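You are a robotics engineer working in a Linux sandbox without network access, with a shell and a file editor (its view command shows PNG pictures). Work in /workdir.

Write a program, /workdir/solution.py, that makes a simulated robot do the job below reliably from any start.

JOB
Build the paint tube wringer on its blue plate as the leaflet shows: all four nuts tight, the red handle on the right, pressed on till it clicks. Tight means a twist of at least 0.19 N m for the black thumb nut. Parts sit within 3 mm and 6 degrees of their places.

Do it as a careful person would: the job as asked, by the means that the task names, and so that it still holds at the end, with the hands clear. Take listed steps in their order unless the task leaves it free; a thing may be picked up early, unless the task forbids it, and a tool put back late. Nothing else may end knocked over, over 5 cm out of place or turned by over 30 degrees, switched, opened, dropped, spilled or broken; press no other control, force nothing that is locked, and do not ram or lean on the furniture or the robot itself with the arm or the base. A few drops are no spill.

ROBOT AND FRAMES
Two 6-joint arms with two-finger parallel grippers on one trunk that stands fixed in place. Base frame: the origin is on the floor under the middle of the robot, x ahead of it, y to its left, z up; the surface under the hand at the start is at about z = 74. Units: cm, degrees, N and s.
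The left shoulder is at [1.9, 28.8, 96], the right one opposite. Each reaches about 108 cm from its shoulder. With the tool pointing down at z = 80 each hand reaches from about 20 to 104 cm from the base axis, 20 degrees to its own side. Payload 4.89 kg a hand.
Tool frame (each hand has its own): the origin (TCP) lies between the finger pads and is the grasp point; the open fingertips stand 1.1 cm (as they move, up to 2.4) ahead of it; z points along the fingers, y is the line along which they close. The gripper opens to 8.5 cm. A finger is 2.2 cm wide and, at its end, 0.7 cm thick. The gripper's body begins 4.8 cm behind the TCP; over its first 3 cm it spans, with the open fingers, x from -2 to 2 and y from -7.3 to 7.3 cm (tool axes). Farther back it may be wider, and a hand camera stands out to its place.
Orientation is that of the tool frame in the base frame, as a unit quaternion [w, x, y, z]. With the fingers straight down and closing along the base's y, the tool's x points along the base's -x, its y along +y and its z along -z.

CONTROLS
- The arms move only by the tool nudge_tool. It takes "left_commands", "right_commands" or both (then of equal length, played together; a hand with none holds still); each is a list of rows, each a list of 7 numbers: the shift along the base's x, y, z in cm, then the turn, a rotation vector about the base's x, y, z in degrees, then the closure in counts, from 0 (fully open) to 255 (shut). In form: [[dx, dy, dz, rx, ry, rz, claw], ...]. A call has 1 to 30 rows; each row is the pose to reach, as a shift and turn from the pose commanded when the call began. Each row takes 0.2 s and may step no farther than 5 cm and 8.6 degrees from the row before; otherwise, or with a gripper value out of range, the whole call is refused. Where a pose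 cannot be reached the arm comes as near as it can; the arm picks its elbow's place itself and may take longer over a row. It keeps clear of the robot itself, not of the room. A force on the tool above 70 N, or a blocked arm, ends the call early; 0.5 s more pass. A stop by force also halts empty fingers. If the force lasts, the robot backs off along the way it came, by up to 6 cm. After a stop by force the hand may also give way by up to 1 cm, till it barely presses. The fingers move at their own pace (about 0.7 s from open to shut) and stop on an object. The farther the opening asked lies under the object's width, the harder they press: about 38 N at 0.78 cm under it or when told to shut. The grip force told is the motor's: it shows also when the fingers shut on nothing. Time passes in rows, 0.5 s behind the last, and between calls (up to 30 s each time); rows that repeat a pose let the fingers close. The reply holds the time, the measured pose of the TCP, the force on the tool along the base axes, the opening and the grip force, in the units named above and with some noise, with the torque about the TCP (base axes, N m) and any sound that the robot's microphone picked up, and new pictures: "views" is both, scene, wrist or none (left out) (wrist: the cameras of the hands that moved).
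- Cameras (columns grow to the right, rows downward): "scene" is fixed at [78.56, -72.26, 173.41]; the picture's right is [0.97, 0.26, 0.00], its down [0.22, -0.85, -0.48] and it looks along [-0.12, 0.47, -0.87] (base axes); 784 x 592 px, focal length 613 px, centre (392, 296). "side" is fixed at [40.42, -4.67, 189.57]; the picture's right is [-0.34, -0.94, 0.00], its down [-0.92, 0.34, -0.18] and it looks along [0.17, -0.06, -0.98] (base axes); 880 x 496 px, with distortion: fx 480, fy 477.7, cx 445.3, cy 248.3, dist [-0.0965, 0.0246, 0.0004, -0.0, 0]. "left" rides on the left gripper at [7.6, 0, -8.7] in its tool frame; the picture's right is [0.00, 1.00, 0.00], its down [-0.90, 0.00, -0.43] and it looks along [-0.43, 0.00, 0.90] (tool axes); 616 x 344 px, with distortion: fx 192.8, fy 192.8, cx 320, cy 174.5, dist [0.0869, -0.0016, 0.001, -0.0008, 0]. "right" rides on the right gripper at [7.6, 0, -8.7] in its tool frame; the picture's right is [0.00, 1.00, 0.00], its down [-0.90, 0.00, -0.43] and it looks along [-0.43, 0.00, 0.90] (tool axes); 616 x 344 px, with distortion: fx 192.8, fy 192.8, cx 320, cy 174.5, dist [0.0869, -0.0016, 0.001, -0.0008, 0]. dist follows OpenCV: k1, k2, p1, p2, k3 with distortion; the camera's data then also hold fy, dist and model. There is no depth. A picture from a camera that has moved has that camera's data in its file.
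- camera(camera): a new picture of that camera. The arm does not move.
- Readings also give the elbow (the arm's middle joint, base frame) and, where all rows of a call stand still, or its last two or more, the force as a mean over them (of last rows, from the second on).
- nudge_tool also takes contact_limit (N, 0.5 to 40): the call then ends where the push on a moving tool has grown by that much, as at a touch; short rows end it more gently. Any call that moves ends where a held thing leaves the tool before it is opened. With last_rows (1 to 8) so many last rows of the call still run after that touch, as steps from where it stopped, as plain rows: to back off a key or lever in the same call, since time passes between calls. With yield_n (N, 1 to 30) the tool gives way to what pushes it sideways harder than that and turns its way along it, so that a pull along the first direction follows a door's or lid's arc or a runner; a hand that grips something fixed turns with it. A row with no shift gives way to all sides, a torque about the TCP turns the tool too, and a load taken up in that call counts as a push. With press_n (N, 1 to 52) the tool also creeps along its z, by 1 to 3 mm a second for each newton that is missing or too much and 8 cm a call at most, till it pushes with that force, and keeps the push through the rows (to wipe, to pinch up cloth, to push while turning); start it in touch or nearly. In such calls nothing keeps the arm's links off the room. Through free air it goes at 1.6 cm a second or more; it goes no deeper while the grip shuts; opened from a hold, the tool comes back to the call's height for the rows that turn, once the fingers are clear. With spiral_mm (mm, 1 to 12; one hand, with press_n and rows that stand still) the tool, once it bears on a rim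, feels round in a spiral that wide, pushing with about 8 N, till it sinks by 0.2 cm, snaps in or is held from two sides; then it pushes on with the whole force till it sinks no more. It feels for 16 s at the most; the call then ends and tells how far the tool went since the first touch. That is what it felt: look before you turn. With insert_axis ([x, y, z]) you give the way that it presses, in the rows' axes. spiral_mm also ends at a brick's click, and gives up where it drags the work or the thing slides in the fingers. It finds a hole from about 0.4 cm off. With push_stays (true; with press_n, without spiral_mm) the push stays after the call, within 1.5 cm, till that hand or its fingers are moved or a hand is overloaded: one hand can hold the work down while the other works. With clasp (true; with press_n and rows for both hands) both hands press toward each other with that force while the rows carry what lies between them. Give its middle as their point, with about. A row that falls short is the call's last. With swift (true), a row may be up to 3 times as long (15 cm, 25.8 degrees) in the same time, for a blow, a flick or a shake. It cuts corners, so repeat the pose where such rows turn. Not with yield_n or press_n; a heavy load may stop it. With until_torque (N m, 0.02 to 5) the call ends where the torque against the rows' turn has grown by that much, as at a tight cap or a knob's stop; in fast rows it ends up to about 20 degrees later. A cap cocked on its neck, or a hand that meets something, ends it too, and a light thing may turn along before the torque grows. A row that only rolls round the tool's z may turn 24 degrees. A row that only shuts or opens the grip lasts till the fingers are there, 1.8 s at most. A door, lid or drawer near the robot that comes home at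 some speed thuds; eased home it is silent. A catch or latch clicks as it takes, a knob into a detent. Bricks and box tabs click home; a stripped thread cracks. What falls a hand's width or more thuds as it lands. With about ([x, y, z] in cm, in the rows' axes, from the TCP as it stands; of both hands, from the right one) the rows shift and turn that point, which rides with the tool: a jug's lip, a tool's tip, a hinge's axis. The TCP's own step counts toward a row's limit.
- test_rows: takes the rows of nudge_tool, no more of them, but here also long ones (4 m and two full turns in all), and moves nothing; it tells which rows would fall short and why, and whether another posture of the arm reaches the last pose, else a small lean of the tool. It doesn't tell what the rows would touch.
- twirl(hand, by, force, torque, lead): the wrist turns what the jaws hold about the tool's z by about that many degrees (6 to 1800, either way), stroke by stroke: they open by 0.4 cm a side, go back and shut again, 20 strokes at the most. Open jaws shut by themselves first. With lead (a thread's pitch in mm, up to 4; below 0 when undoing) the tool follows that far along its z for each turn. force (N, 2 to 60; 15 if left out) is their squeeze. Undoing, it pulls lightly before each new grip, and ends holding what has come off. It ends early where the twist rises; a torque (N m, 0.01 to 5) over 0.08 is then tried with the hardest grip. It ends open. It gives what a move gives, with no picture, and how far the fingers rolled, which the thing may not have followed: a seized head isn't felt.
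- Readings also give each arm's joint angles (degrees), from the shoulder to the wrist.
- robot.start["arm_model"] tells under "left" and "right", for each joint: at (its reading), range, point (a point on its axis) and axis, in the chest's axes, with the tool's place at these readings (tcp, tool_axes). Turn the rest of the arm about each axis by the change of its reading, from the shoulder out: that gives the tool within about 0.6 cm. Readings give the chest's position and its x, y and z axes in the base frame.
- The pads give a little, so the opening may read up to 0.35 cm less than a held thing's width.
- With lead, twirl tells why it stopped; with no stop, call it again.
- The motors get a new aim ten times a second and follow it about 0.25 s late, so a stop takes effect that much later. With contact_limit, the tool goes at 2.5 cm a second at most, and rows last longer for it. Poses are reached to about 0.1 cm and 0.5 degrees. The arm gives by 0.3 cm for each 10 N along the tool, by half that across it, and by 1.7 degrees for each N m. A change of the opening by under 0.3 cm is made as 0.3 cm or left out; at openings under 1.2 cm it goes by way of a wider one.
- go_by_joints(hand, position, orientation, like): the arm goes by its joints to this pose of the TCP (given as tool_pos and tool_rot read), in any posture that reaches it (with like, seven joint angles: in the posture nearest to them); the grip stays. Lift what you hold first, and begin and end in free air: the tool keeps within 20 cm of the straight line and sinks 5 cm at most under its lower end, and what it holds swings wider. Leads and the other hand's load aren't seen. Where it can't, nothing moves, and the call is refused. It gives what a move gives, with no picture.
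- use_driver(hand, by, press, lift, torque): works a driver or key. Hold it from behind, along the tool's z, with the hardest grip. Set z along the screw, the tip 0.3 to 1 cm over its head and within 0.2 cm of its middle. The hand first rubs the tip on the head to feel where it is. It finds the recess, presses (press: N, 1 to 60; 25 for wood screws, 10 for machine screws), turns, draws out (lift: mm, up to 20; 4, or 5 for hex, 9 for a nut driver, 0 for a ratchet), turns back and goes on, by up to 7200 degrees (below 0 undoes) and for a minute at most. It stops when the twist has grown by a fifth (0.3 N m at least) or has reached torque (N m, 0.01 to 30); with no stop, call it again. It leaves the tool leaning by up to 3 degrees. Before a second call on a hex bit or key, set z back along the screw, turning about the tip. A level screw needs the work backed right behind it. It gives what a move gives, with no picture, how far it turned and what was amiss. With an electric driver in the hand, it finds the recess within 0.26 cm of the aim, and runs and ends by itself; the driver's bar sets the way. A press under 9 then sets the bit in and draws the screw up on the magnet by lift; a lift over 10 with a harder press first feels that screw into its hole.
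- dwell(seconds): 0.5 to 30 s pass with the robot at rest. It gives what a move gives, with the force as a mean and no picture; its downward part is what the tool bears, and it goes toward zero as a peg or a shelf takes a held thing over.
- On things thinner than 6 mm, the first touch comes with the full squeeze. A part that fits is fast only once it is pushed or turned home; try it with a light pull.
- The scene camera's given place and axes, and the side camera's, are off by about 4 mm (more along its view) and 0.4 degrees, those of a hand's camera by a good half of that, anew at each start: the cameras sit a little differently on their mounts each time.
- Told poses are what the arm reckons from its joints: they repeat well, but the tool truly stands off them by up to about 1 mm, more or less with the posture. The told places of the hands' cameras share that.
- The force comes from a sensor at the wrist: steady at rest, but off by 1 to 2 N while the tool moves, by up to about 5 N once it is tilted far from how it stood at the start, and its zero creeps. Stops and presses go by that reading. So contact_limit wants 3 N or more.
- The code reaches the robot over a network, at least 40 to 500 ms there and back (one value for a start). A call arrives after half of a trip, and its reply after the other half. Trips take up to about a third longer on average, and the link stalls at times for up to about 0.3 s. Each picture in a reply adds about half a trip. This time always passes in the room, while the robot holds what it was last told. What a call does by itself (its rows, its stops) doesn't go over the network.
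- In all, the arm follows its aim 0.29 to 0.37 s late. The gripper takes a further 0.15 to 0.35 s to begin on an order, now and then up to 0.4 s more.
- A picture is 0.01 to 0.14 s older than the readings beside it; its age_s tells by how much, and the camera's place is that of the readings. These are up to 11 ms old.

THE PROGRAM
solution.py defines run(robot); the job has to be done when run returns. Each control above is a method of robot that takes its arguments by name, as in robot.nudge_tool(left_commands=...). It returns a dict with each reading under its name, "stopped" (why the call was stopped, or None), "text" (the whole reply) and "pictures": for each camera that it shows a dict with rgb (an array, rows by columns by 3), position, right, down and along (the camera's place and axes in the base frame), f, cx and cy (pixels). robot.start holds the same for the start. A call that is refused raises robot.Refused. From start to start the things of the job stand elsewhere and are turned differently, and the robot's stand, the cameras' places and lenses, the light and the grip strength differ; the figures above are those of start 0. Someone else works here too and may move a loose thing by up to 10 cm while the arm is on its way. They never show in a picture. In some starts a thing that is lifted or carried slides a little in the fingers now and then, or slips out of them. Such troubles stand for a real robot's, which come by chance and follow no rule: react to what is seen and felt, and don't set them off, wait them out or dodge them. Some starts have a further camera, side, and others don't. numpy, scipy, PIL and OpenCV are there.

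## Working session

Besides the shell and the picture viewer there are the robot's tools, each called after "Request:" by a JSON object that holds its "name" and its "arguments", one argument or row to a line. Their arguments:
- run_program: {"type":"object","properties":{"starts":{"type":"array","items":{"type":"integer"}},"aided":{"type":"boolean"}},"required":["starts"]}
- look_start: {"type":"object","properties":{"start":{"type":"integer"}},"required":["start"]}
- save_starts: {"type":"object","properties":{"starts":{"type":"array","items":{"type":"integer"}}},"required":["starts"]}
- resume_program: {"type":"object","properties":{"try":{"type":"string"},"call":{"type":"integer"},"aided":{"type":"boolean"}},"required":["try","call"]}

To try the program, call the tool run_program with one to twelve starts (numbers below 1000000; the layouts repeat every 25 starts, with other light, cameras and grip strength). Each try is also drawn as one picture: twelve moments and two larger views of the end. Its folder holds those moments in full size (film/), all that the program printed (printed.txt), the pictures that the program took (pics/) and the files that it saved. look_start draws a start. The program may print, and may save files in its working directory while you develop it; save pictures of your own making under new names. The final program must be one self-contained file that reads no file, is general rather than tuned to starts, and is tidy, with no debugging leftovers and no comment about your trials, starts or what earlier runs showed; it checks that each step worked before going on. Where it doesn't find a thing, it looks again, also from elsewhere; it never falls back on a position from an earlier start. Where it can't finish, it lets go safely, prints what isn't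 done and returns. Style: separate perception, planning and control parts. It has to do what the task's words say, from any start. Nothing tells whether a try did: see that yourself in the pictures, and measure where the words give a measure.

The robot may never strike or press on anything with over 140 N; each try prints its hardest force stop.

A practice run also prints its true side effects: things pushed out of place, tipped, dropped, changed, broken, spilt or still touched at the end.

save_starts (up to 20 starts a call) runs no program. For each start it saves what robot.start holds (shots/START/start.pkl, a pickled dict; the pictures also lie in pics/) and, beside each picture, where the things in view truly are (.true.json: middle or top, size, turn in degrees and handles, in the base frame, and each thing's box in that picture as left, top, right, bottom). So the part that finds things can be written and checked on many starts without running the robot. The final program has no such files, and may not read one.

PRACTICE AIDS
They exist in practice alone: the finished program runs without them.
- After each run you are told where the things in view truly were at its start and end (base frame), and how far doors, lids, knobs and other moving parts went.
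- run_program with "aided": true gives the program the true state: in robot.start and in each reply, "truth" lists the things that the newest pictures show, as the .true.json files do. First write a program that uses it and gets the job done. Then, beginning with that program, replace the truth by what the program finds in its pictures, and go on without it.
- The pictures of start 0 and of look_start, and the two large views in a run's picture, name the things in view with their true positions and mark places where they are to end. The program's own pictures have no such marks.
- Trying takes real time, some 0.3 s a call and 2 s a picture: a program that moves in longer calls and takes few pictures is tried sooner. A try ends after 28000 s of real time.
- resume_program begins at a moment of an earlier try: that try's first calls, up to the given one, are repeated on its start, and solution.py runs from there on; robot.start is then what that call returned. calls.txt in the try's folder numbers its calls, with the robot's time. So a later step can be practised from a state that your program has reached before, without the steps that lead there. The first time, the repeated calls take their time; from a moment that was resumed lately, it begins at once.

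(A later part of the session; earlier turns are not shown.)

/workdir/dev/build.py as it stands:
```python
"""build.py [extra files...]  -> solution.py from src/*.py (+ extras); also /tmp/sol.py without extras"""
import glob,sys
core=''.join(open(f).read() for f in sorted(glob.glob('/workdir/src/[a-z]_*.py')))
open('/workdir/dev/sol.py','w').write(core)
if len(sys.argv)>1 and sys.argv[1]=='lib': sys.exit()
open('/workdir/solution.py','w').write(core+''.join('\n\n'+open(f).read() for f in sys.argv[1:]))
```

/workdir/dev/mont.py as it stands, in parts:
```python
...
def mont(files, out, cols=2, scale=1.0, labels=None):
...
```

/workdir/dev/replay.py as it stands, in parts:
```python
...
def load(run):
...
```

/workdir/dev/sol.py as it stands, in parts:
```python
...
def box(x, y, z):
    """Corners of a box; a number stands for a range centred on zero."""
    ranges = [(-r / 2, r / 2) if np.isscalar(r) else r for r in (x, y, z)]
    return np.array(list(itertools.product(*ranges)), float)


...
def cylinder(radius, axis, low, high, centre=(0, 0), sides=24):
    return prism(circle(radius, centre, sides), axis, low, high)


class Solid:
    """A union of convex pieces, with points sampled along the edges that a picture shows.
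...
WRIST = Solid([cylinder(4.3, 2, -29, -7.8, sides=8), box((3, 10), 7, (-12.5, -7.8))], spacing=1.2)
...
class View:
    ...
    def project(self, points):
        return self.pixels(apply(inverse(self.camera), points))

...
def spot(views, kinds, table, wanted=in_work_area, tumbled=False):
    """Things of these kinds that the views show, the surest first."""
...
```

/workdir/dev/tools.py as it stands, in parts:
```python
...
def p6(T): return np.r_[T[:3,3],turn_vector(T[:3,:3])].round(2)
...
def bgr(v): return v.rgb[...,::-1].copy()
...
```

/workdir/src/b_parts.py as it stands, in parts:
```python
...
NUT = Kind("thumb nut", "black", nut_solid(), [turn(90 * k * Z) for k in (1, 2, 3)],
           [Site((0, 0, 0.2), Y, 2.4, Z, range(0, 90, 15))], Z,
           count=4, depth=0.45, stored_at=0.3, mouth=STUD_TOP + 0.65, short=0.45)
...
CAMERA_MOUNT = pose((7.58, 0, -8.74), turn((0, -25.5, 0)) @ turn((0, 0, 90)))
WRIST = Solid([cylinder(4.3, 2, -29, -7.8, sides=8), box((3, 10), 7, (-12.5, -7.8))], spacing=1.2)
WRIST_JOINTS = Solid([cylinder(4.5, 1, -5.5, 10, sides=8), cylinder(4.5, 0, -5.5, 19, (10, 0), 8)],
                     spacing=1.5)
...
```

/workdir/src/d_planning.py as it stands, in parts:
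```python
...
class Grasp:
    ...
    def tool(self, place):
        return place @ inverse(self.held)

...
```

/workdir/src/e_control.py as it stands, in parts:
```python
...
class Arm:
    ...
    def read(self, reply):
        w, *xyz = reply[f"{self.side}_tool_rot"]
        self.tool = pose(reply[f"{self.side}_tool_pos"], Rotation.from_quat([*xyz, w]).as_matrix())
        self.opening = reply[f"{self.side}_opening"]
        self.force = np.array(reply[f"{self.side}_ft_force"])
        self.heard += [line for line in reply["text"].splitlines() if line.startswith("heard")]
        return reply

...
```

View /tmp/a.png

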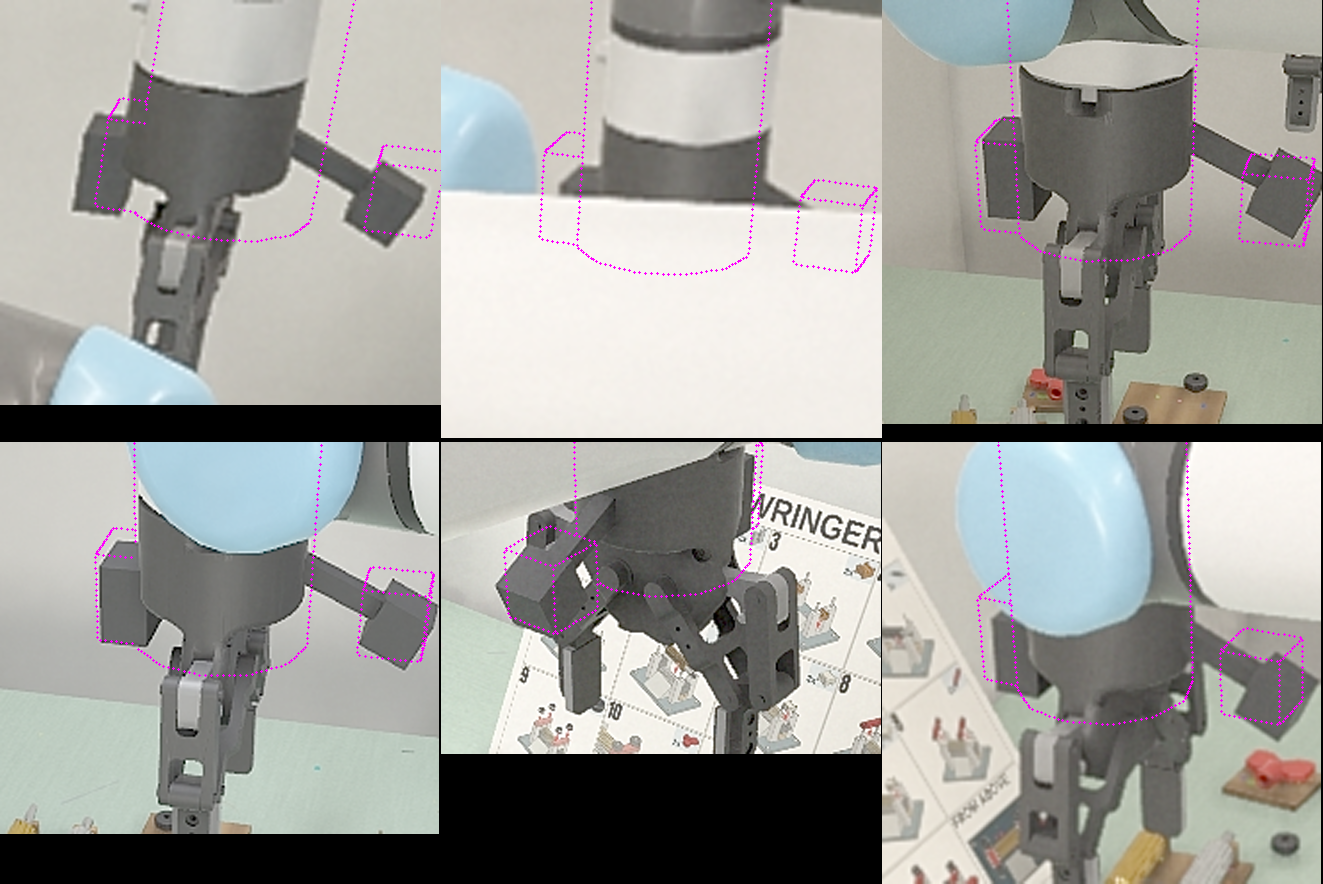

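```bash
cd /workdir && python - <<'E'
import re
s=open('src/b_parts.py').read()
old=s[s.index("WRIST = Solid("):s.index("WRIST_JOINTS")]
s=s.replace(old,'''WRIST = Solid([cylinder(4.3, 2, -29, -7.8, sides=8), box((3, 10), 4, (-13, -7.8)),
               box((-5.6, -3), 3.6, (-12.2, -8))], spacing=1.0)
''')
open('src/b_parts.py','w').write(s)
E
python dev/build.py lib; cat > /tmp/t4.py <<'E'
import sys; sys.path.insert(0,'/workdir/dev')
from replay import *
vs=load('009_start58')
sv=[v for v in vs if 'set_up>survey' in v.tag]
print(len(sv))
P=np.array([42.9,-48.6,74.7])
for v in sv: print(v.n,v.side,v.project(P))
print([ (t['name'],t['centre']) for v in vs for t in (v.truth or []) if 'thumb' in t['name'] and t['centre'][0]<50][:3])
for t in spot(sv,[NUT],74.01): print(p6(t.place),t.score,t.evidence)
mont([bgr(v) for v in sv],'/tmp/a.png',3,.75)
E
OMP_NUM_THREADS=1 python /tmp/t4.py
```

```text
9
2 left [-208.923  -34.642]
4 left [-269.123 -327.301]
6 left [-295.109 -437.833]
9 right [298.027  10.443]
11 right [-15.777 -13.576]
13 right [-219.07  -317.985]
15 right [-295.109 -437.833]
17 right [-295.109 -437.833]
19 right [ 286.665 -239.848]
[('black thumb nut', [42.9, -48.6, 74.6]), ('black thumb nut', [42.9, -48.6, 74.6]), ('black thumb nut', [42.9, -48.6, 74.6])]
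[ 52.88 -29.94  74.7   -0.    -0.    -4.62] 0.8440807301244954 96.07058677160182
[ 60.17 -54.63  75.46   0.    -0.    12.33] 0.7890408987288633 128.10941146860063
[ 64.77 -47.01  75.48   0.    -0.    -0.16] 0.7700888852806634 109.2556208162357
[75.87 40.43 74.63  0.   -0.   -0.18] 0.6918708125014481 26.097907328202407
[55.04 -8.06 74.91 -0.   -0.    0.23] 0.4557139047797537 13.343866846241635
[ 94.22 -34.66  75.13   0.    -0.     5.24] 0.4364312095833279 9.45925575348279
[ 55.69 -15.72  75.37   0.    -0.     0.1 ] 0.42019896527991313 6.7727925193117535
[98.09 -6.37 74.87 -0.   -0.   16.83] 0.40401018097653424 23.644846405352713
[ 89.22 -35.95  75.59   0.    -0.     8.95] 0.3914752216724994 -1.2316257927553143
[75.48 34.27 74.77 -0.   -0.    0.25] 0.37144706796953936 20.454168058621637
[ 94.72 -25.75  73.82   0.    -0.    28.26] 0.36594651058436056 11.216034173787518
[ 88.38 -25.35  76.14  -0.    -0.    22.79] 0.36041473209020775 11.317279704466324
[ 90.79 -29.89  74.69  -0.    -0.    17.04] 0.34815015214636896 7.637329623922594
[ 72.35 -11.13  74.18   0.     0.    17.3 ] 0.31482338028490536 -0.43142622169496264
[ 72.26 -12.57  74.06   0.    -0.     2.68] 0.31405039544610136 -1.3555206986372494
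[ 92.64 -25.1   75.82   0.     0.    -0.05] 0.2879644703052663 4.121527731515483
[98.13 -9.1  75.14 -0.    0.   -5.8 ] 0.2599739637993512 -4.333281647577499
```

View /tmp/a.png

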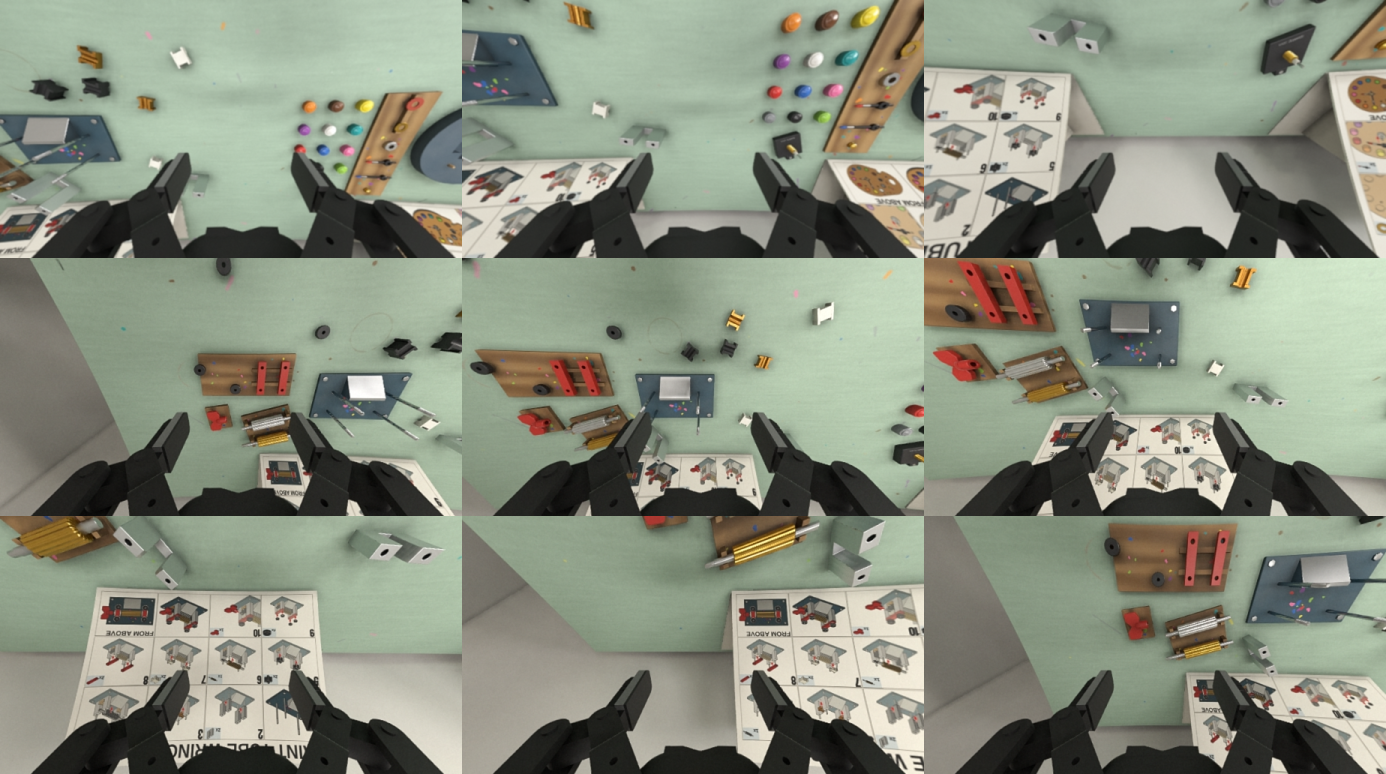

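```bash
cd /workdir && cat > /tmp/t5.py <<'E'
import sys; sys.path.insert(0,'/workdir/dev')
from replay import *
vs=load('009_start58')
ims=[]
for v in vs:
    if v.tag.endswith('inspect>look_from>look') and v.n>380 and len(ims)<12:
        c=v.tool[:3,3]+8*v.tool[:3,2]; p=v.project(c).astype(int)
        im=(255*(v.rgb[p[1]-30:p[1]+30,p[0]-30:p[0]+30,::-1]/255.)**.6).astype(np.uint8)
        ims.append(cv2.resize(im,None,fx=3.5,fy=3.5,interpolation=cv2.INTER_CUBIC))
mont(ims,'/tmp/a.png',6)
import collections
R=collections.defaultdict(list)
for s in range(25):
    th={}
    for f in glob.glob(f'/workdir/shots/{s}/pics/*.true.json'):
        d=json.load(open(f)); d=d if isinstance(d,list) else d.get('things',d)
        for t in d: th[t['name'],tuple(t['centre'])]=t
    for (n,c) in th: R[n].append(c)
for n,c in R.items(): c=np.array(c); print(n,len(c),c.min(0),c.max(0))
E
OMP_NUM_THREADS=1 python /tmp/t5.py
```

```text
Traceback (most recent call last):
  File "/tmp/t5.py", line 10, in <module>
    mont(ims,'/tmp/a.png',6)
    ~~~~^^^^^^^^^^^^^^^^^^^^
  File "/workdir/dev/mont.py", line 5, in mont
    h=max(i.shape[0] for i in ims); w=max(i.shape[1] for i in ims)
ValueError: max() iterable argument is empty
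```

View /tmp/a.png

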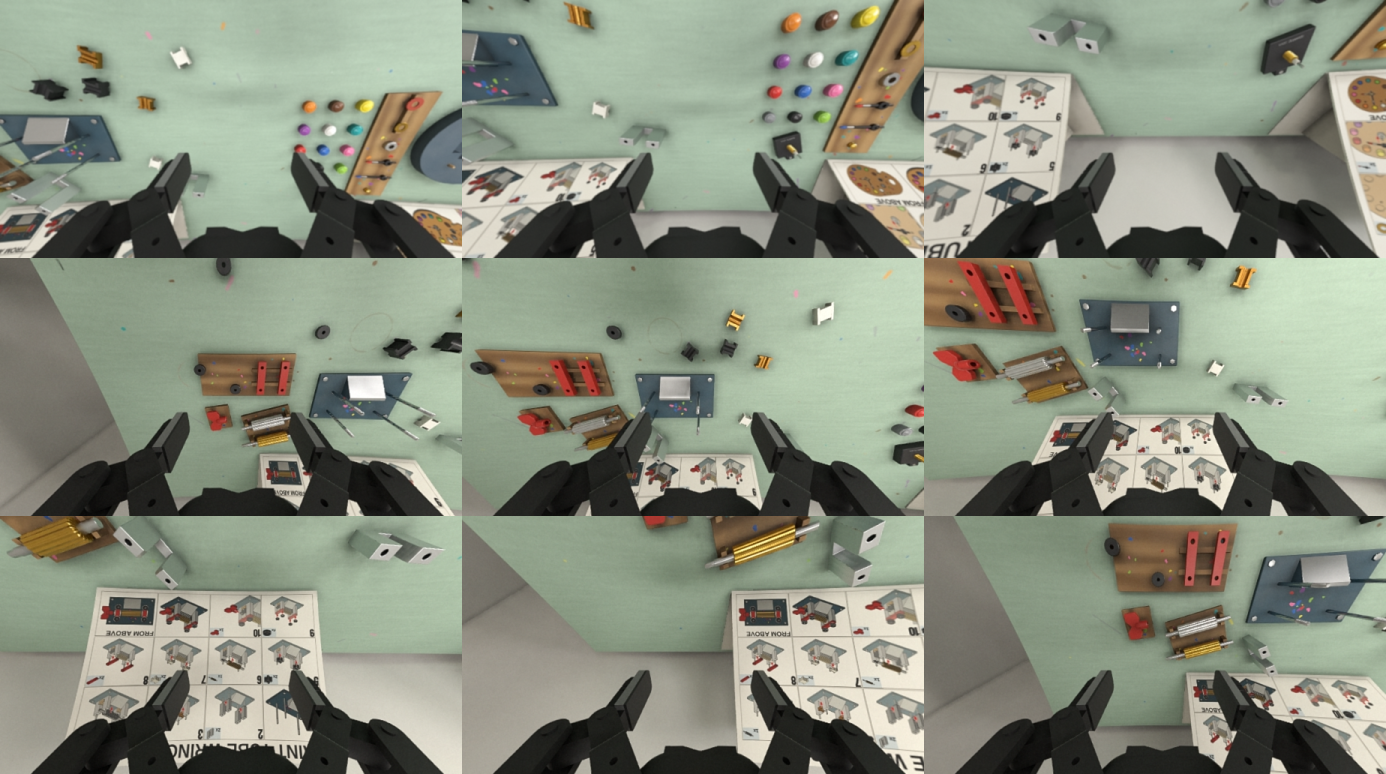

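```bash
cd /workdir && sed -i "s/v.tag.endswith('inspect>look_from>look')/'inspect' in v.tag/" /tmp/t5.py && OMP_NUM_THREADS=1 python /tmp/t5.py
```

```text
wringer cheek 50 [ 51.  -29.6  77.1] [103.1  30.2  77.1]
bronze bearing block 50 [ 50.5 -34.   74.7] [94.8 27.3 74.7]
black spacer block 50 [ 41.1 -32.   75.2] [91.9 30.6 75.2]
white bearing block 50 [ 50.  -33.2  74.7] [106.9  33.6  74.7]
red bridge bar 50 [ 49.2 -50.8  76.1] [ 78.7 -26.1  76.1]
silver roller 25 [ 73.6 -45.9  76.7] [ 90.  -27.3  76.7]
gold roller 25 [ 79.2 -46.5  76.7] [ 95.1 -26.8  76.7]
black thumb nut 100 [ 42.9 -61.3  74.6] [ 84.9 -22.6  75.4]
```

View /tmp/a.png

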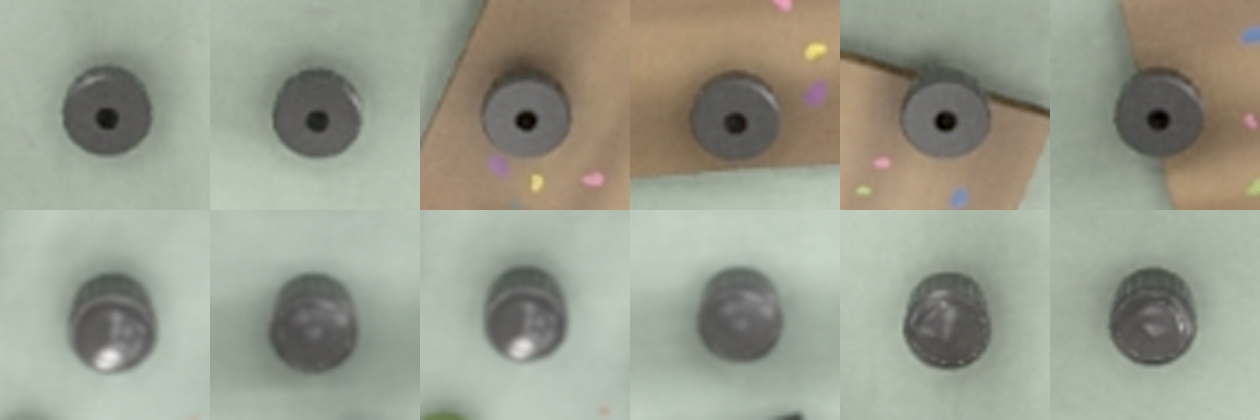

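```bash
cd /workdir && for s in 51 54 56; do echo "== $s"; n=$(grep -n "= locate red handle" runs/009_start$s/trace.txt | head -1 | cut -d: -f1); tail -n +$n runs/009_start$s/trace.txt | grep -v "settle>move\|look_from\|go>move\|set_down\|withdraw\|look \[" | cut -c1-235 | sed 's/stopped in row/S/; s/(right hand): the force on the tool changed by as much as was asked.*//; s/seat>press_on/po/; s/fetch>pick_up/pu/'; done
```

```text
== 51
   = locate red handle [  81.77  -48.47   75.97  -17.39 -179.16   -0.  ] tilt0 sc0.83 ev254  cpu2.7
   = grasp_for_seat [Grasp([  0.9    0.     1.31 127.28 127.28   0.  ] w5.8 o7.0 seat1), [  81.6   -49.36   77.28 -138.98 -114.39   -0.  ]] cpu0.2
#547 1922s r pu>grip [ 81.75 -48.5   83.92] yaw-5 ln0 F [-0.3 -1.3 -0.7] w 7.04 
   = seen_again red handle [  81.76  -48.44   75.97  -16.76 -179.22   -0.  ] tilt0 sc0.67 ev0  cpu0.0
#552 1933s r pu>feel [ 81.6  -49.32  77.29] yaw-101 ln0 F [-0.7 -1.1 -0.3] w 7.04 
#553 1936s r pu>grip [ 81.6  -49.32  77.31] yaw-101 ln0 F [-0.5 -0.9 -0.5] w 5.8 
   = in_fingers red handle d[-0.04  0.    0.02] r[0.01 1.59 0.02] hits0.72  cpu0.0
#555 1939s r pu>move [ 81.58 -49.32  79.36] yaw-101 ln0 F [-0.6 -0.7 -1.5] w 5.8 
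   = seat_pose [ 73.49 -18.87  81.05 127.24 127.24  -0.08] cpu0.0
   = in_fingers red handle d[-0.08  0.    0.13] r[-0.01 -1.03  0.02] hits0.69  cpu0.0
#562 1953s r po>feel [ 73.53 -19.9   81.1 ] yaw-90 ln0 F [-0.9  0.2  0.7] w 5.8 ['S 11 
#563 1954s r po>move [ 73.49 -21.91  81.02] yaw-90 ln0 F [-0.5 -0.5 -0.7] w 5.8 
   ! TROUBLE it did not slide onto the shaft
#564 1956s r recover>move [ 73.48 -21.89  82.98] yaw-90 ln0 F [ 0.  -1.  -2.2] w 5.8 
   = in_fingers red handle d[-0.09  0.    0.13] r[ 0.02 -0.78 -0.  ] hits0.70  cpu0.0
   = locate red handle [ 57.06 -13.4   75.02  13.8   -0.19  -0.04] tilt14 sc0.83 ev267  cpu2.5
   = grasp_for_seat [Grasp([  -0.9     0.      1.61  127.28 -127.28    0.  ] w5.8 o7.0 seat1), [  57.05  -14.66   76.37 -119.83  119.91   14.3 ]] cpu0.1
#575 1983s r pu>grip [ 57.09 -12.99  83.18] yaw29 ln0 F [-0.6 -1.1 -1.2] w 7.0 
   = seen_again red handle [ 57.08 -13.41  75.02  13.8   -0.22  -0.34] tilt14 sc0.63 ev0  cpu0.0
#582 1997s r pu>feel [ 57.05 -14.61  76.4 ] yaw90 ln14 F [-1.9 -0.9 -0.1] w 7.0 
#583 1999s r pu>grip [ 57.04 -14.62  76.41] yaw90 ln14 F [-1.9 -0.8 -0.1] w 5.8 
   = in_fingers red handle d[-0.05  0.    0.04] r[ 0.    3.23 -0.03] hits0.73  cpu0.0
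#585 2002s r pu>move [ 57.03 -14.64  78.37] yaw90 ln14 F [-1.7 -1.4 -1.1] w 5.8 
   = seat_pose [  73.49  -18.81   81.36  127.25 -127.24    0.08] cpu0.0
   = in_fingers red handle d[ 0.21  0.01 -0.28] r[-0.08  0.92  0.13] hits0.73  cpu0.0
#592 2017s r po>feel [ 73.52 -18.87  81.41] yaw90 ln0 F [-0.4 -3.3  0.4] w 5.8 ['S 18 
#593 2018s r po [ 73.54 -18.84  81.42] yaw90 ln0 F [-0.6 -9.1  1.6] w 5.8 
#594 2020s r po [ 73.58 -18.8   81.43] yaw90 ln1 F [ -1.4 -16.2   2.2] w 5.8 
#595 2021s r po [ 73.59 -18.77  81.45] yaw90 ln1 F [ -1.9 -23.8   3.1] w 5.8 
#596 2023s r po [ 73.56 -18.67  81.43] yaw90 ln1 F [ -1.7 -30.1   2.2] w 5.8 ['heard: snap']
#597 2024s r po [ 73.52 -18.72  81.36] yaw90 ln0 F [ 0.1 -5.1  0.5] w 5.8 
#598 2026s r po [ 73.43 -18.79  81.37] yaw90 ln0 F [ 0.6 -0.9 -1. ] w 5.8 
#599 2028s r seat>let_go>grip [ 73.43 -18.8   81.37] yaw90 ln0 F [-0.2 -1.2 -0.9] w 6.6 
#601 2031s r seat>confirm>grip [ 73.41 -18.8   83.86] yaw90 ln0 F [-0.3 -1.  -1. ] w 8.48 
   = confirm [red handle [ 73.49 -17.97  79.73  -0.     0.     0.  ] tilt0 sc0.64 ev31 ] cpu0.0
== 54
   = locate red handle [  95.31  -49.98   75.86   -7.52 -179.84   -0.  ] tilt0 sc0.80 ev226  cpu2.8
   = grasp_for_seat [Grasp([  0.9    0.     1.31 127.28 127.28   0.  ] w5.8 o7.0 seat1), [  95.23  -50.88   77.17 -132.49 -121.85    0.  ]] cpu0.2
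#586 1934s r pu>grip [ 95.4  -50.04  83.72] yaw-5 ln0 F [-0.7  1.3  0.8] w 7.04 
   = seen_again red handle [  95.31  -49.99   75.86   -7.55 -179.84   -0.  ] tilt0 sc0.66 ev0  cpu0.0
#593 1947s r pu>feel [ 95.25 -50.84  77.19] yaw-95 ln0 F [-0.7  1.   1.5] w 7.04 
#594 1949s r pu>grip [ 95.26 -50.83  77.19] yaw-95 ln0 F [-0.5  1.   1.3] w 5.8 
   = in_fingers red handle d[-0.01  0.    0.06] r[ 0.06  1.55 -0.09] hits0.74  cpu0.0
#596 1952s r pu>move [ 95.27 -50.85  79.18] yaw-95 ln0 F [-0.5  0.9  0.2] w 5.8 
   = seat_pose [ 83.49 -28.81  80.92 127.08 127.07  -0.45] cpu0.0
   = in_fingers red handle d[-0.07  0.    0.1 ] r[ 0.   -1.03 -0.05] hits0.71  cpu0.0
#603 1965s r po>feel [ 83.5  -29.73  80.97] yaw-90 ln0 F [-0.6  1.9  2.8] w 5.8 ['S 12 
#604 1966s r po>move [ 83.43 -31.82  80.9 ] yaw-90 ln0 F [-0.3  1.2  1. ] w 5.8 
   ! TROUBLE it did not slide onto the shaft
#605 1968s r recover>move [ 83.43 -31.8   82.85] yaw-90 ln0 F [-0.4  0.8  0.6] w 5.8 
   = in_fingers red handle d[-0.08  0.    0.1 ] r[-0.02 -0.46  0.01] hits0.73  cpu0.0
   = locate red handle [ 66.97 -17.39  74.98  13.78   0.31   0.31] tilt14 sc0.83 ev268  cpu2.5
   = grasp_for_seat [Grasp([  -0.9     0.      1.61  127.28 -127.28    0.  ] w5.8 o7.0 seat1), [  66.99  -18.64   76.33 -120.42  119.77   14.83]] cpu0.1
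#616 1996s r pu>grip [ 67.05 -17.08  83.07] yaw22 ln0 F [-0.6  0.7  0.9] w 7.0 
   = seen_again red handle [ 66.96 -17.36  74.98  13.78   0.31   0.35] tilt14 sc0.65 ev0  cpu0.0
#623 2008s r pu>feel [ 66.9  -18.66  76.35] yaw90 ln14 F [-1.2  0.9  1.3] w 7.0 
#624 2010s r pu>grip [ 66.89 -18.67  76.37] yaw90 ln14 F [-1.   0.8  1.4] w 5.8 
   = in_fingers red handle d[0.06 0.01 0.03] r[ 0.05  4.41 -0.06] hits0.77  cpu0.0
#626 2013s r pu>move [ 66.95 -18.67  78.38] yaw90 ln14 F [-0.9  1.2  0.6] w 5.8 
   = seat_pose [  83.49  -28.9    81.23 -127.18  127.18    0.21] cpu0.0
   = in_fingers red handle d[ 0.13  0.   -0.19] r[-0.01  0.2   0.07] hits0.80  cpu0.0
#633 2027s r po>feel [ 83.54 -29.95  81.31] yaw90 ln0 F [-1.   0.2  3.1] w 5.8 ['S 11 
#634 2029s r po>move [ 83.5  -31.99  81.18] yaw90 ln0 F [-0.8  1.5  0.5] w 5.8 
   ! TROUBLE it did not slide onto the shaft
#635 2030s r recover>move [ 83.47 -32.    83.19] yaw90 ln0 F [-1.3  1.3  0.6] w 5.8 
   = in_fingers red handle d[ 0.01  0.01 -0.01] r[0.05 0.11 0.  ] hits0.77  cpu0.0
   = locate red handle [ 66.98 -17.39  74.93  11.18  -0.51   0.95] tilt11 sc0.80 ev211  cpu2.5
   = grasp_for_seat [Grasp([  -0.9     0.      1.61  127.28 -127.28    0.  ] w5.8 o7.0 seat1), [  66.98  -18.58   76.34 -122.18  120.17   11.32]] cpu0.1
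#646 2058s r pu>grip [ 67.03 -16.99  83.11] yaw22 ln0 F [-1.   1.1  1. ] w 7.0 
   = seen_again red handle [ 67.   -17.36  74.93  11.17  -0.54   0.66] tilt11 sc0.77 ev0  cpu0.0
#650 2067s r pu>feel [ 67.06 -18.56  76.27] yaw91 ln11 F [-1.1  1.1  1.2] w 7.0 
#651 2069s r pu>grip [ 67.04 -18.55  76.3 ] yaw91 ln11 F [-1.4  1.2  1.4] w 5.8 
   = in_fingers red handle d[0.03 0.   0.03] r[ 0.17  1.56 -0.24] hits0.73  cpu0.0
#653 2072s r pu>move [ 67.05 -18.56  78.31] yaw91 ln11 F [-1.2  1.4  0.3] w 5.8 
   = seat_pose [  83.49  -28.88   81.14  127.21 -127.22    0.15] cpu0.0
   = in_fingers red handle d[ 0.17  0.   -0.22] r[0.01 1.26 0.09] hits0.75  cpu0.0
#660 2087s r po>feel [ 83.56 -28.82  81.18] yaw90 ln0 F [-1.3 -0.8  1.4] w 5.8 ['S 18 
#661 2089s r po [ 83.56 -28.8   81.18] yaw90 ln0 F [-2.3 -7.4  2.9] w 5.8 
#662 2090s r po [ 83.53 -28.68  81.22] yaw90 ln1 F [ -1.2 -11.7   1.7] w 5.8 ['heard: snap']
#663 2091s r po [ 83.53 -28.7   81.19] yaw90 ln0 F [-1.3 -2.8  2.3] w 5.8 
#664 2093s r po [ 83.53 -28.71  81.18] yaw90 ln0 F [-1.6  0.2  3.2] w 5.8 
#665 2094s r seat>let_go>grip [ 83.54 -28.78  81.18] yaw90 ln0 F [-1.3  0.8  0.8] w 6.6 
#667 2098s r seat>confirm>grip [ 83.53 -28.76  83.63] yaw90 ln0 F [-0.8  1.3  0.5] w 8.48 
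   = confirm [red handle [ 83.49 -27.96  79.59  -0.     0.    -0.  ] tilt0 sc0.52 ev-11 ] cpu0.0
== 56
   = locate red handle [ 73.4  -55.23  75.8    0.     0.    14.15] tilt0 sc0.78 ev207  cpu3.1
   = grasp_for_seat [Grasp([  0.9    0.     1.31 127.28 127.28   0.  ] w5.8 o7.0 seat1), [  73.62  -56.1    77.11 -110.64 -141.99   -0.  ]] cpu0.2
#513 1867s r pu>grip [ 73.41 -55.29  83.81] yaw-11 ln0 F [0.1 0.4 0.3] w 7.05 
   = seen_again red handle [ 73.43 -55.22  75.8    0.     0.    14.35] tilt0 sc0.70 ev0  cpu0.0
#520 1881s r pu>feel [ 73.63 -56.09  77.07] yaw-76 ln0 F [0.  0.8 0.7] w 7.05 
#521 1883s r pu>grip [ 73.62 -56.08  77.08] yaw-76 ln0 F [-0.1  1.   0.9] w 5.8 
   = in_fingers red handle d[-0.02 -0.    0.01] r[ 0.08  1.43 -0.14] hits0.74  cpu0.0
#523 1886s r pu>move [ 73.59 -56.08  79.04] yaw-76 ln0 F [-0.7  0.9 -0.5] w 5.8 
   = seat_pose [  68.46  -23.88   80.85 -127.13 -127.02   -0.46] cpu0.0
   = in_fingers red handle d[-0.06  0.01  0.1 ] r[-0.01 -1.16  0.02] hits0.68  cpu0.0
#530 1901s r po>feel [ 68.49 -24.94  80.89] yaw-90 ln1 F [-0.4  1.2  2. ] w 5.8 ['S 11 
#531 1902s r po>move [ 68.48 -26.87  80.8 ] yaw-90 ln0 F [-0.2  1.4  0.6] w 5.8 
   ! TROUBLE it did not slide onto the shaft
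#532 1904s r recover>move [ 68.43 -26.9   82.82] yaw-90 ln0 F [-0.3  0.9  0.4] w 5.8 
   = in_fingers red handle d[-0.08  0.01  0.11] r[ 0.04 -0.7   0.  ] hits0.69  cpu0.0
   = locate red handle [ 51.01 -17.41  74.9   13.4   -0.24   0.14] tilt13 sc0.82 ev253  cpu2.6
   = grasp_for_seat [Grasp([  -0.9     0.      1.61  127.28 -127.28    0.  ] w5.8 o7.0 seat1), [  51.01  -18.66   76.26 -120.22  119.91   13.85]] cpu0.1
#543 1932s r pu>grip [ 51.06 -17.01  83.04] yaw29 ln0 F [-1.   0.4  0.9] w 7.0 
   = seen_again red handle [ 51.01 -17.35  74.9   13.4   -0.29  -0.24] tilt13 sc0.66 ev0  cpu0.0
#550 1946s r pu>feel [ 51.   -18.64  76.33] yaw90 ln13 F [-1.1 -0.3  1.2] w 7.0 
#551 1948s r pu>grip [ 50.99 -18.65  76.35] yaw90 ln13 F [-1.1 -0.1  1.5] w 5.8 
   = in_fingers red handle d[0.01 0.   0.02] r[ 0.03  2.95 -0.08] hits0.73  cpu0.0
#553 1952s r pu>move [ 51.01 -18.65  78.29] yaw90 ln13 F [-0.9 -0.2  0.6] w 5.8 
   = seat_pose [  68.46  -23.91   81.28  127.18 -127.29    0.1 ] cpu0.0
   = in_fingers red handle d[ 0.19  0.01 -0.25] r[-0.07  0.92  0.1 ] hits0.73  cpu0.0
#560 1967s r po>feel [ 68.53 -23.91  81.32] yaw90 ln0 F [-0.6 -1.3  1.3] w 5.8 ['S 18 
#561 1969s r po [ 68.55 -23.88  81.34] yaw90 ln0 F [-1.2 -7.9  1.6] w 5.8 
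#562 1970s r po [ 68.53 -23.85  81.35] yaw90 ln1 F [ -0.2 -15.6   3.4] w 5.8 
#563 1972s r po [ 68.59 -23.76  81.36] yaw90 ln1 F [ -2.5 -19.7   3.4] w 5.8 ['heard: snap']
#564 1973s r po [ 68.52 -23.79  81.29] yaw90 ln0 F [ 0.1 -2.6  2.2] w 5.8 
#565 1975s r po [ 68.51 -23.79  81.29] yaw90 ln0 F [ 0.  -0.7  1.3] w 5.8 
#566 1976s r seat>let_go>grip [ 68.51 -23.79  81.29] yaw90 ln0 F [-0.4  0.4  1.2] w 6.6 
#568 1980s r seat>confirm>grip [ 68.48 -23.87  83.8 ] yaw90 ln0 F [-0.2  0.8  0.7] w 8.47 
   = confirm [red handle [ 68.46 -22.99  79.59  -0.     0.    -0.05] tilt0 sc0.58 ev8 ] cpu0.0
```

```bash
cd /workdir && cp solution.py /tmp/solution_keep.py
cat > solution.py <<'E'
import numpy as np
def run(robot):
    def go(rows, **k):
        r = robot.nudge_tool(right_commands=rows, **k)
        print(r['right_tool_pos'], r['right_ft_force'], r['right_ft_torque'], (r['stopped'] or '')[:30], [l for l in r['text'].split('\n') if l.startswith('heard')], flush=True)
        return r
    print(list(robot.start))
    r = go([[0, 0, 0, 0, 0, 0, 255]], views='wrist')
    for attempt in range(4):
        for k in range(16):
            r = go([[0, 0.6 if k == 0 and attempt == 0 else 0.15, 0, 0, 0, 0, 255]] * 2)
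            if abs(r['right_ft_force'][1]) > 22 or r['right_tool_pos'][1] > -19.3: break
        go([[0, 0, 0, 0, 0, 0, 255]], views='wrist')
        print('back')
        y = r['right_tool_pos'][1]
        go([[0, (-20.4 - y) * s, 0, 0, 0, 0, 255] for s in (.3, .6, 1, 1)])
        go([[0, 0, 0, 0, 6, 0, 255]] * 2, about=[0, 0, -1.31])
E
```

```text
(no output)
```

Request:
{"name": "resume_program", "arguments": {
  "try": "009_start51",
  "call": 561,
  "aided": true
}}

```text
start 51: the program ran to its end; ended at 2016 s after 46 calls; force stops 0; side effects: wringer key is still touched; picture: runs/010_start51/film.png
truly, at the start (base frame, cm): wringer cheek middle [75.9, 12.2, 77.1], turned 137.0 degrees; bronze bearing block middle [60.6, -11.7, 74.7], turned 170.0 degrees; black spacer block middle [52.5, -9.6, 75.2], turned -93.0 degrees; white bearing block middle [67.8, 25.1, 74.7], turned -152.0 degrees; red bridge bar middle [67.2, -30.8, 76.1], turned -99.0 degrees; wringer cheek middle [89.4, 30.2, 77.1], turned -159.0 degrees; bronze bearing block middle [75.6, 21.4, 74.7], turned 81.0 degrees; black spacer block middle [83.2, -1.5, 75.2], turned -33.0 degrees; white bearing block middle [70.6, 5.5, 74.7], turned 51.0 degrees; red bridge bar middle [66.4, -35.6, 76.1], turned -99.0 degrees; silver roller middle [79.3, -31.1, 76.7], turned 130.0 degrees; gold roller middle [84.1, -34.3, 76.7], turned 110.0 degrees; black thumb nut middle [47.3, -25.1, 74.6], turned 72.0 degrees; black thumb nut middle [68.2, -41.7, 75.4], turned -99.0 degrees; black thumb nut middle [54.7, -38.0, 74.6], turned 105.0 degrees; black thumb nut middle [61.7, -45.6, 75.4], turned -65.0 degrees
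truly, at the end (base frame, cm): wringer cheek middle [73.5, -3.7, 77.9], turned -90.0 degrees; bronze bearing block middle [73.5, -3.7, 76.3], turned 90.0 degrees; black spacer block middle [73.5, -14.4, 78.3], turned -90.0 degrees; white bearing block middle [73.5, -14.4, 80.3], turned -91.0 degrees; red bridge bar middle [73.5, -3.8, 81.6], turned -90.0 degrees; wringer cheek middle [73.5, -14.3, 77.9], turned -91.0 degrees; bronze bearing block middle [73.5, -14.3, 76.3], turned 90.0 degrees; black spacer block middle [73.5, -3.7, 78.3], turned -90.0 degrees; white bearing block middle [73.5, -3.7, 80.3], turned 90.0 degrees; red bridge bar middle [73.5, -14.3, 81.6], turned -90.0 degrees; silver roller middle [73.5, -9.1, 77.1], turned 111.0 degrees; gold roller middle [73.5, -9.7, 79.6], turned 167.0 degrees; black thumb nut middle [76.1, -3.7, 82.7], turned 55.0 degrees; black thumb nut middle [76.1, -14.3, 82.7], turned -99.0 degrees; black thumb nut middle [70.9, -3.7, 82.7], turned 99.0 degrees; black thumb nut middle [70.9, -14.3, 82.7], turned -74.0 degrees
19.45, 81.09] [-0.3, -2.3, 1.9] [0.19, -0.12, 0.0]  []
[73.53, -19.34, 81.09] [0.0, -3.7, 1.8] [0.27, -0.08, -0.01]  []
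[73.51, -19.14, 81.09] [-0.3, -3.5, 2.3] [0.22, -0.1, 0.0]  []
[73.51, -19.14, 81.09] [-0.4, -3.5, 2.2] [0.25, -0.1, 0.0]  []
back
[73.52, -20.46, 80.97] [-0.9, -1.3, 0.4] [0.11, -0.12, 0.01]  []
[73.62, -20.41, 81.03] [-0.2, -0.7, -0.5] [0.07, -0.02, 0.0]  []
[73.64, -20.27, 80.98] [-0.2, -1.5, 0.0] [0.14, -0.04, -0.01]  []
[73.67, -20.07, 81.02] [-0.2, -1.5, -0.3] [0.12, -0.02, -0.01]  []
[73.65, -19.97, 81.02] [0.0, -3.0, 0.1] [0.18, -0.01, -0.01]  []
[73.66, -19.92, 81.05] [0.2, -4.9, 0.2] [0.16, 0.02, -0.01]  []
[73.64, -19.61, 81.08] [-0.3, -1.5, 1.2] [0.26, -0.01, -0.01]  []
[73.64, -19.57, 81.05] [0.4, -3.8, 1.9] [0.24, 0.0, -0.01]  []
[73.64, -19.42, 81.09] [-0.1, -3.8, 2.0] [0.25, -0.02, -0.03]  []
[73.67, -19.25, 81.09] [0.1, -2.9, 1.8] [0.2, -0.01, 0.0]  []
[73.67, -19.24, 81.09] [0.1, -3.2, 2.0] [0.22, -0.01, -0.02]  []
back
[73.65, -20.31, 81.07] [-0.3, 0.6, 0.2] [0.09, 0.0, 0.0]  []
[73.76, -20.35, 81.01] [0.2, -1.7, 1.0] [0.14, 0.09, 0.0]  []
[73.76, -20.19, 81.04] [0.7, -1.6, 0.2] [0.14, 0.11, -0.02]  []
[73.76, -20.05, 81.03] [0.9, -1.3, 0.2] [0.09, 0.11, -0.01]  []
[73.75, -19.94, 81.02] [0.5, -1.8, -0.2] [0.15, 0.07, -0.02]  []
[73.8, -19.76, 81.03] [0.3, -2.0, 2.0] [0.15, 0.1, 0.0]  []
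[73.81, -19.67, 81.04] [0.6, -3.1, 2.1] [0.18, 0.1, -0.03]  []
[73.79, -19.49, 81.05] [1.3, -3.4, 2.1] [0.2, 0.03, -0.06]  []
[73.76, -19.38, 81.05] [0.7, -3.4, 2.3] [0.18, 0.07, -0.03]  []
[73.79, -19.17, 81.04] [0.3, -3.6, 2.2] [0.17, 0.01, -0.02]  []
[73.78, -19.17, 81.04] [0.6, -3.5, 2.3] [0.16, 0.07, -0.02]  []
back
[73.77, -20.29, 81.05] [0.3, 0.7, 1.4] [0.13, 0.08, -0.02]  []
[73.91, -20.4, 81.0] [0.5, -0.3, -0.6] [0.0, 0.09, -0.01]  []
[73.91, -20.27, 80.99] [1.0, -1.0, -0.2] [0.03, 0.16, 0.0]  []
[73.9, -20.14, 80.97] [1.1, -1.0, -0.4] [0.04, 0.16, 0.0]  []
[73.88, -19.89, 81.0] [1.4, -1.8, -0.2] [0.08, 0.18, -0.01]  []
[73.89, -19.75, 81.02] [1.4, -1.3, -0.1] [0.1, 0.17, -0.03]  []
[73.9, -19.65, 81.02] [1.7, -1.3, -0.3] [0.11, 0.23, -0.03]  []
[73.87, -19.48, 81.01] [1.3, -1.0, 0.0] [0.08, 0.15, -0.03]  []
[73.89, -19.34, 81.04] [1.2, -0.9, 0.0] [0.04, 0.13, -0.02]  []
[73.9, -19.16, 81.02] [0.8, -1.4, 0.0] [0.1, 0.11, -0.03]  []
[73.91, -19.16, 81.02] [0.9, -1.1, -0.3] [0.13, 0.15, -0.04]  []
back
[73.89, -20.42, 80.98] [1.2, 0.3, -0.5] [-0.06, 0.17, 0.03]  []
[74.05, -20.43, 80.99] [0.9, -0.4, -0.1] [-0.01, 0.13, 0.01]  []
```

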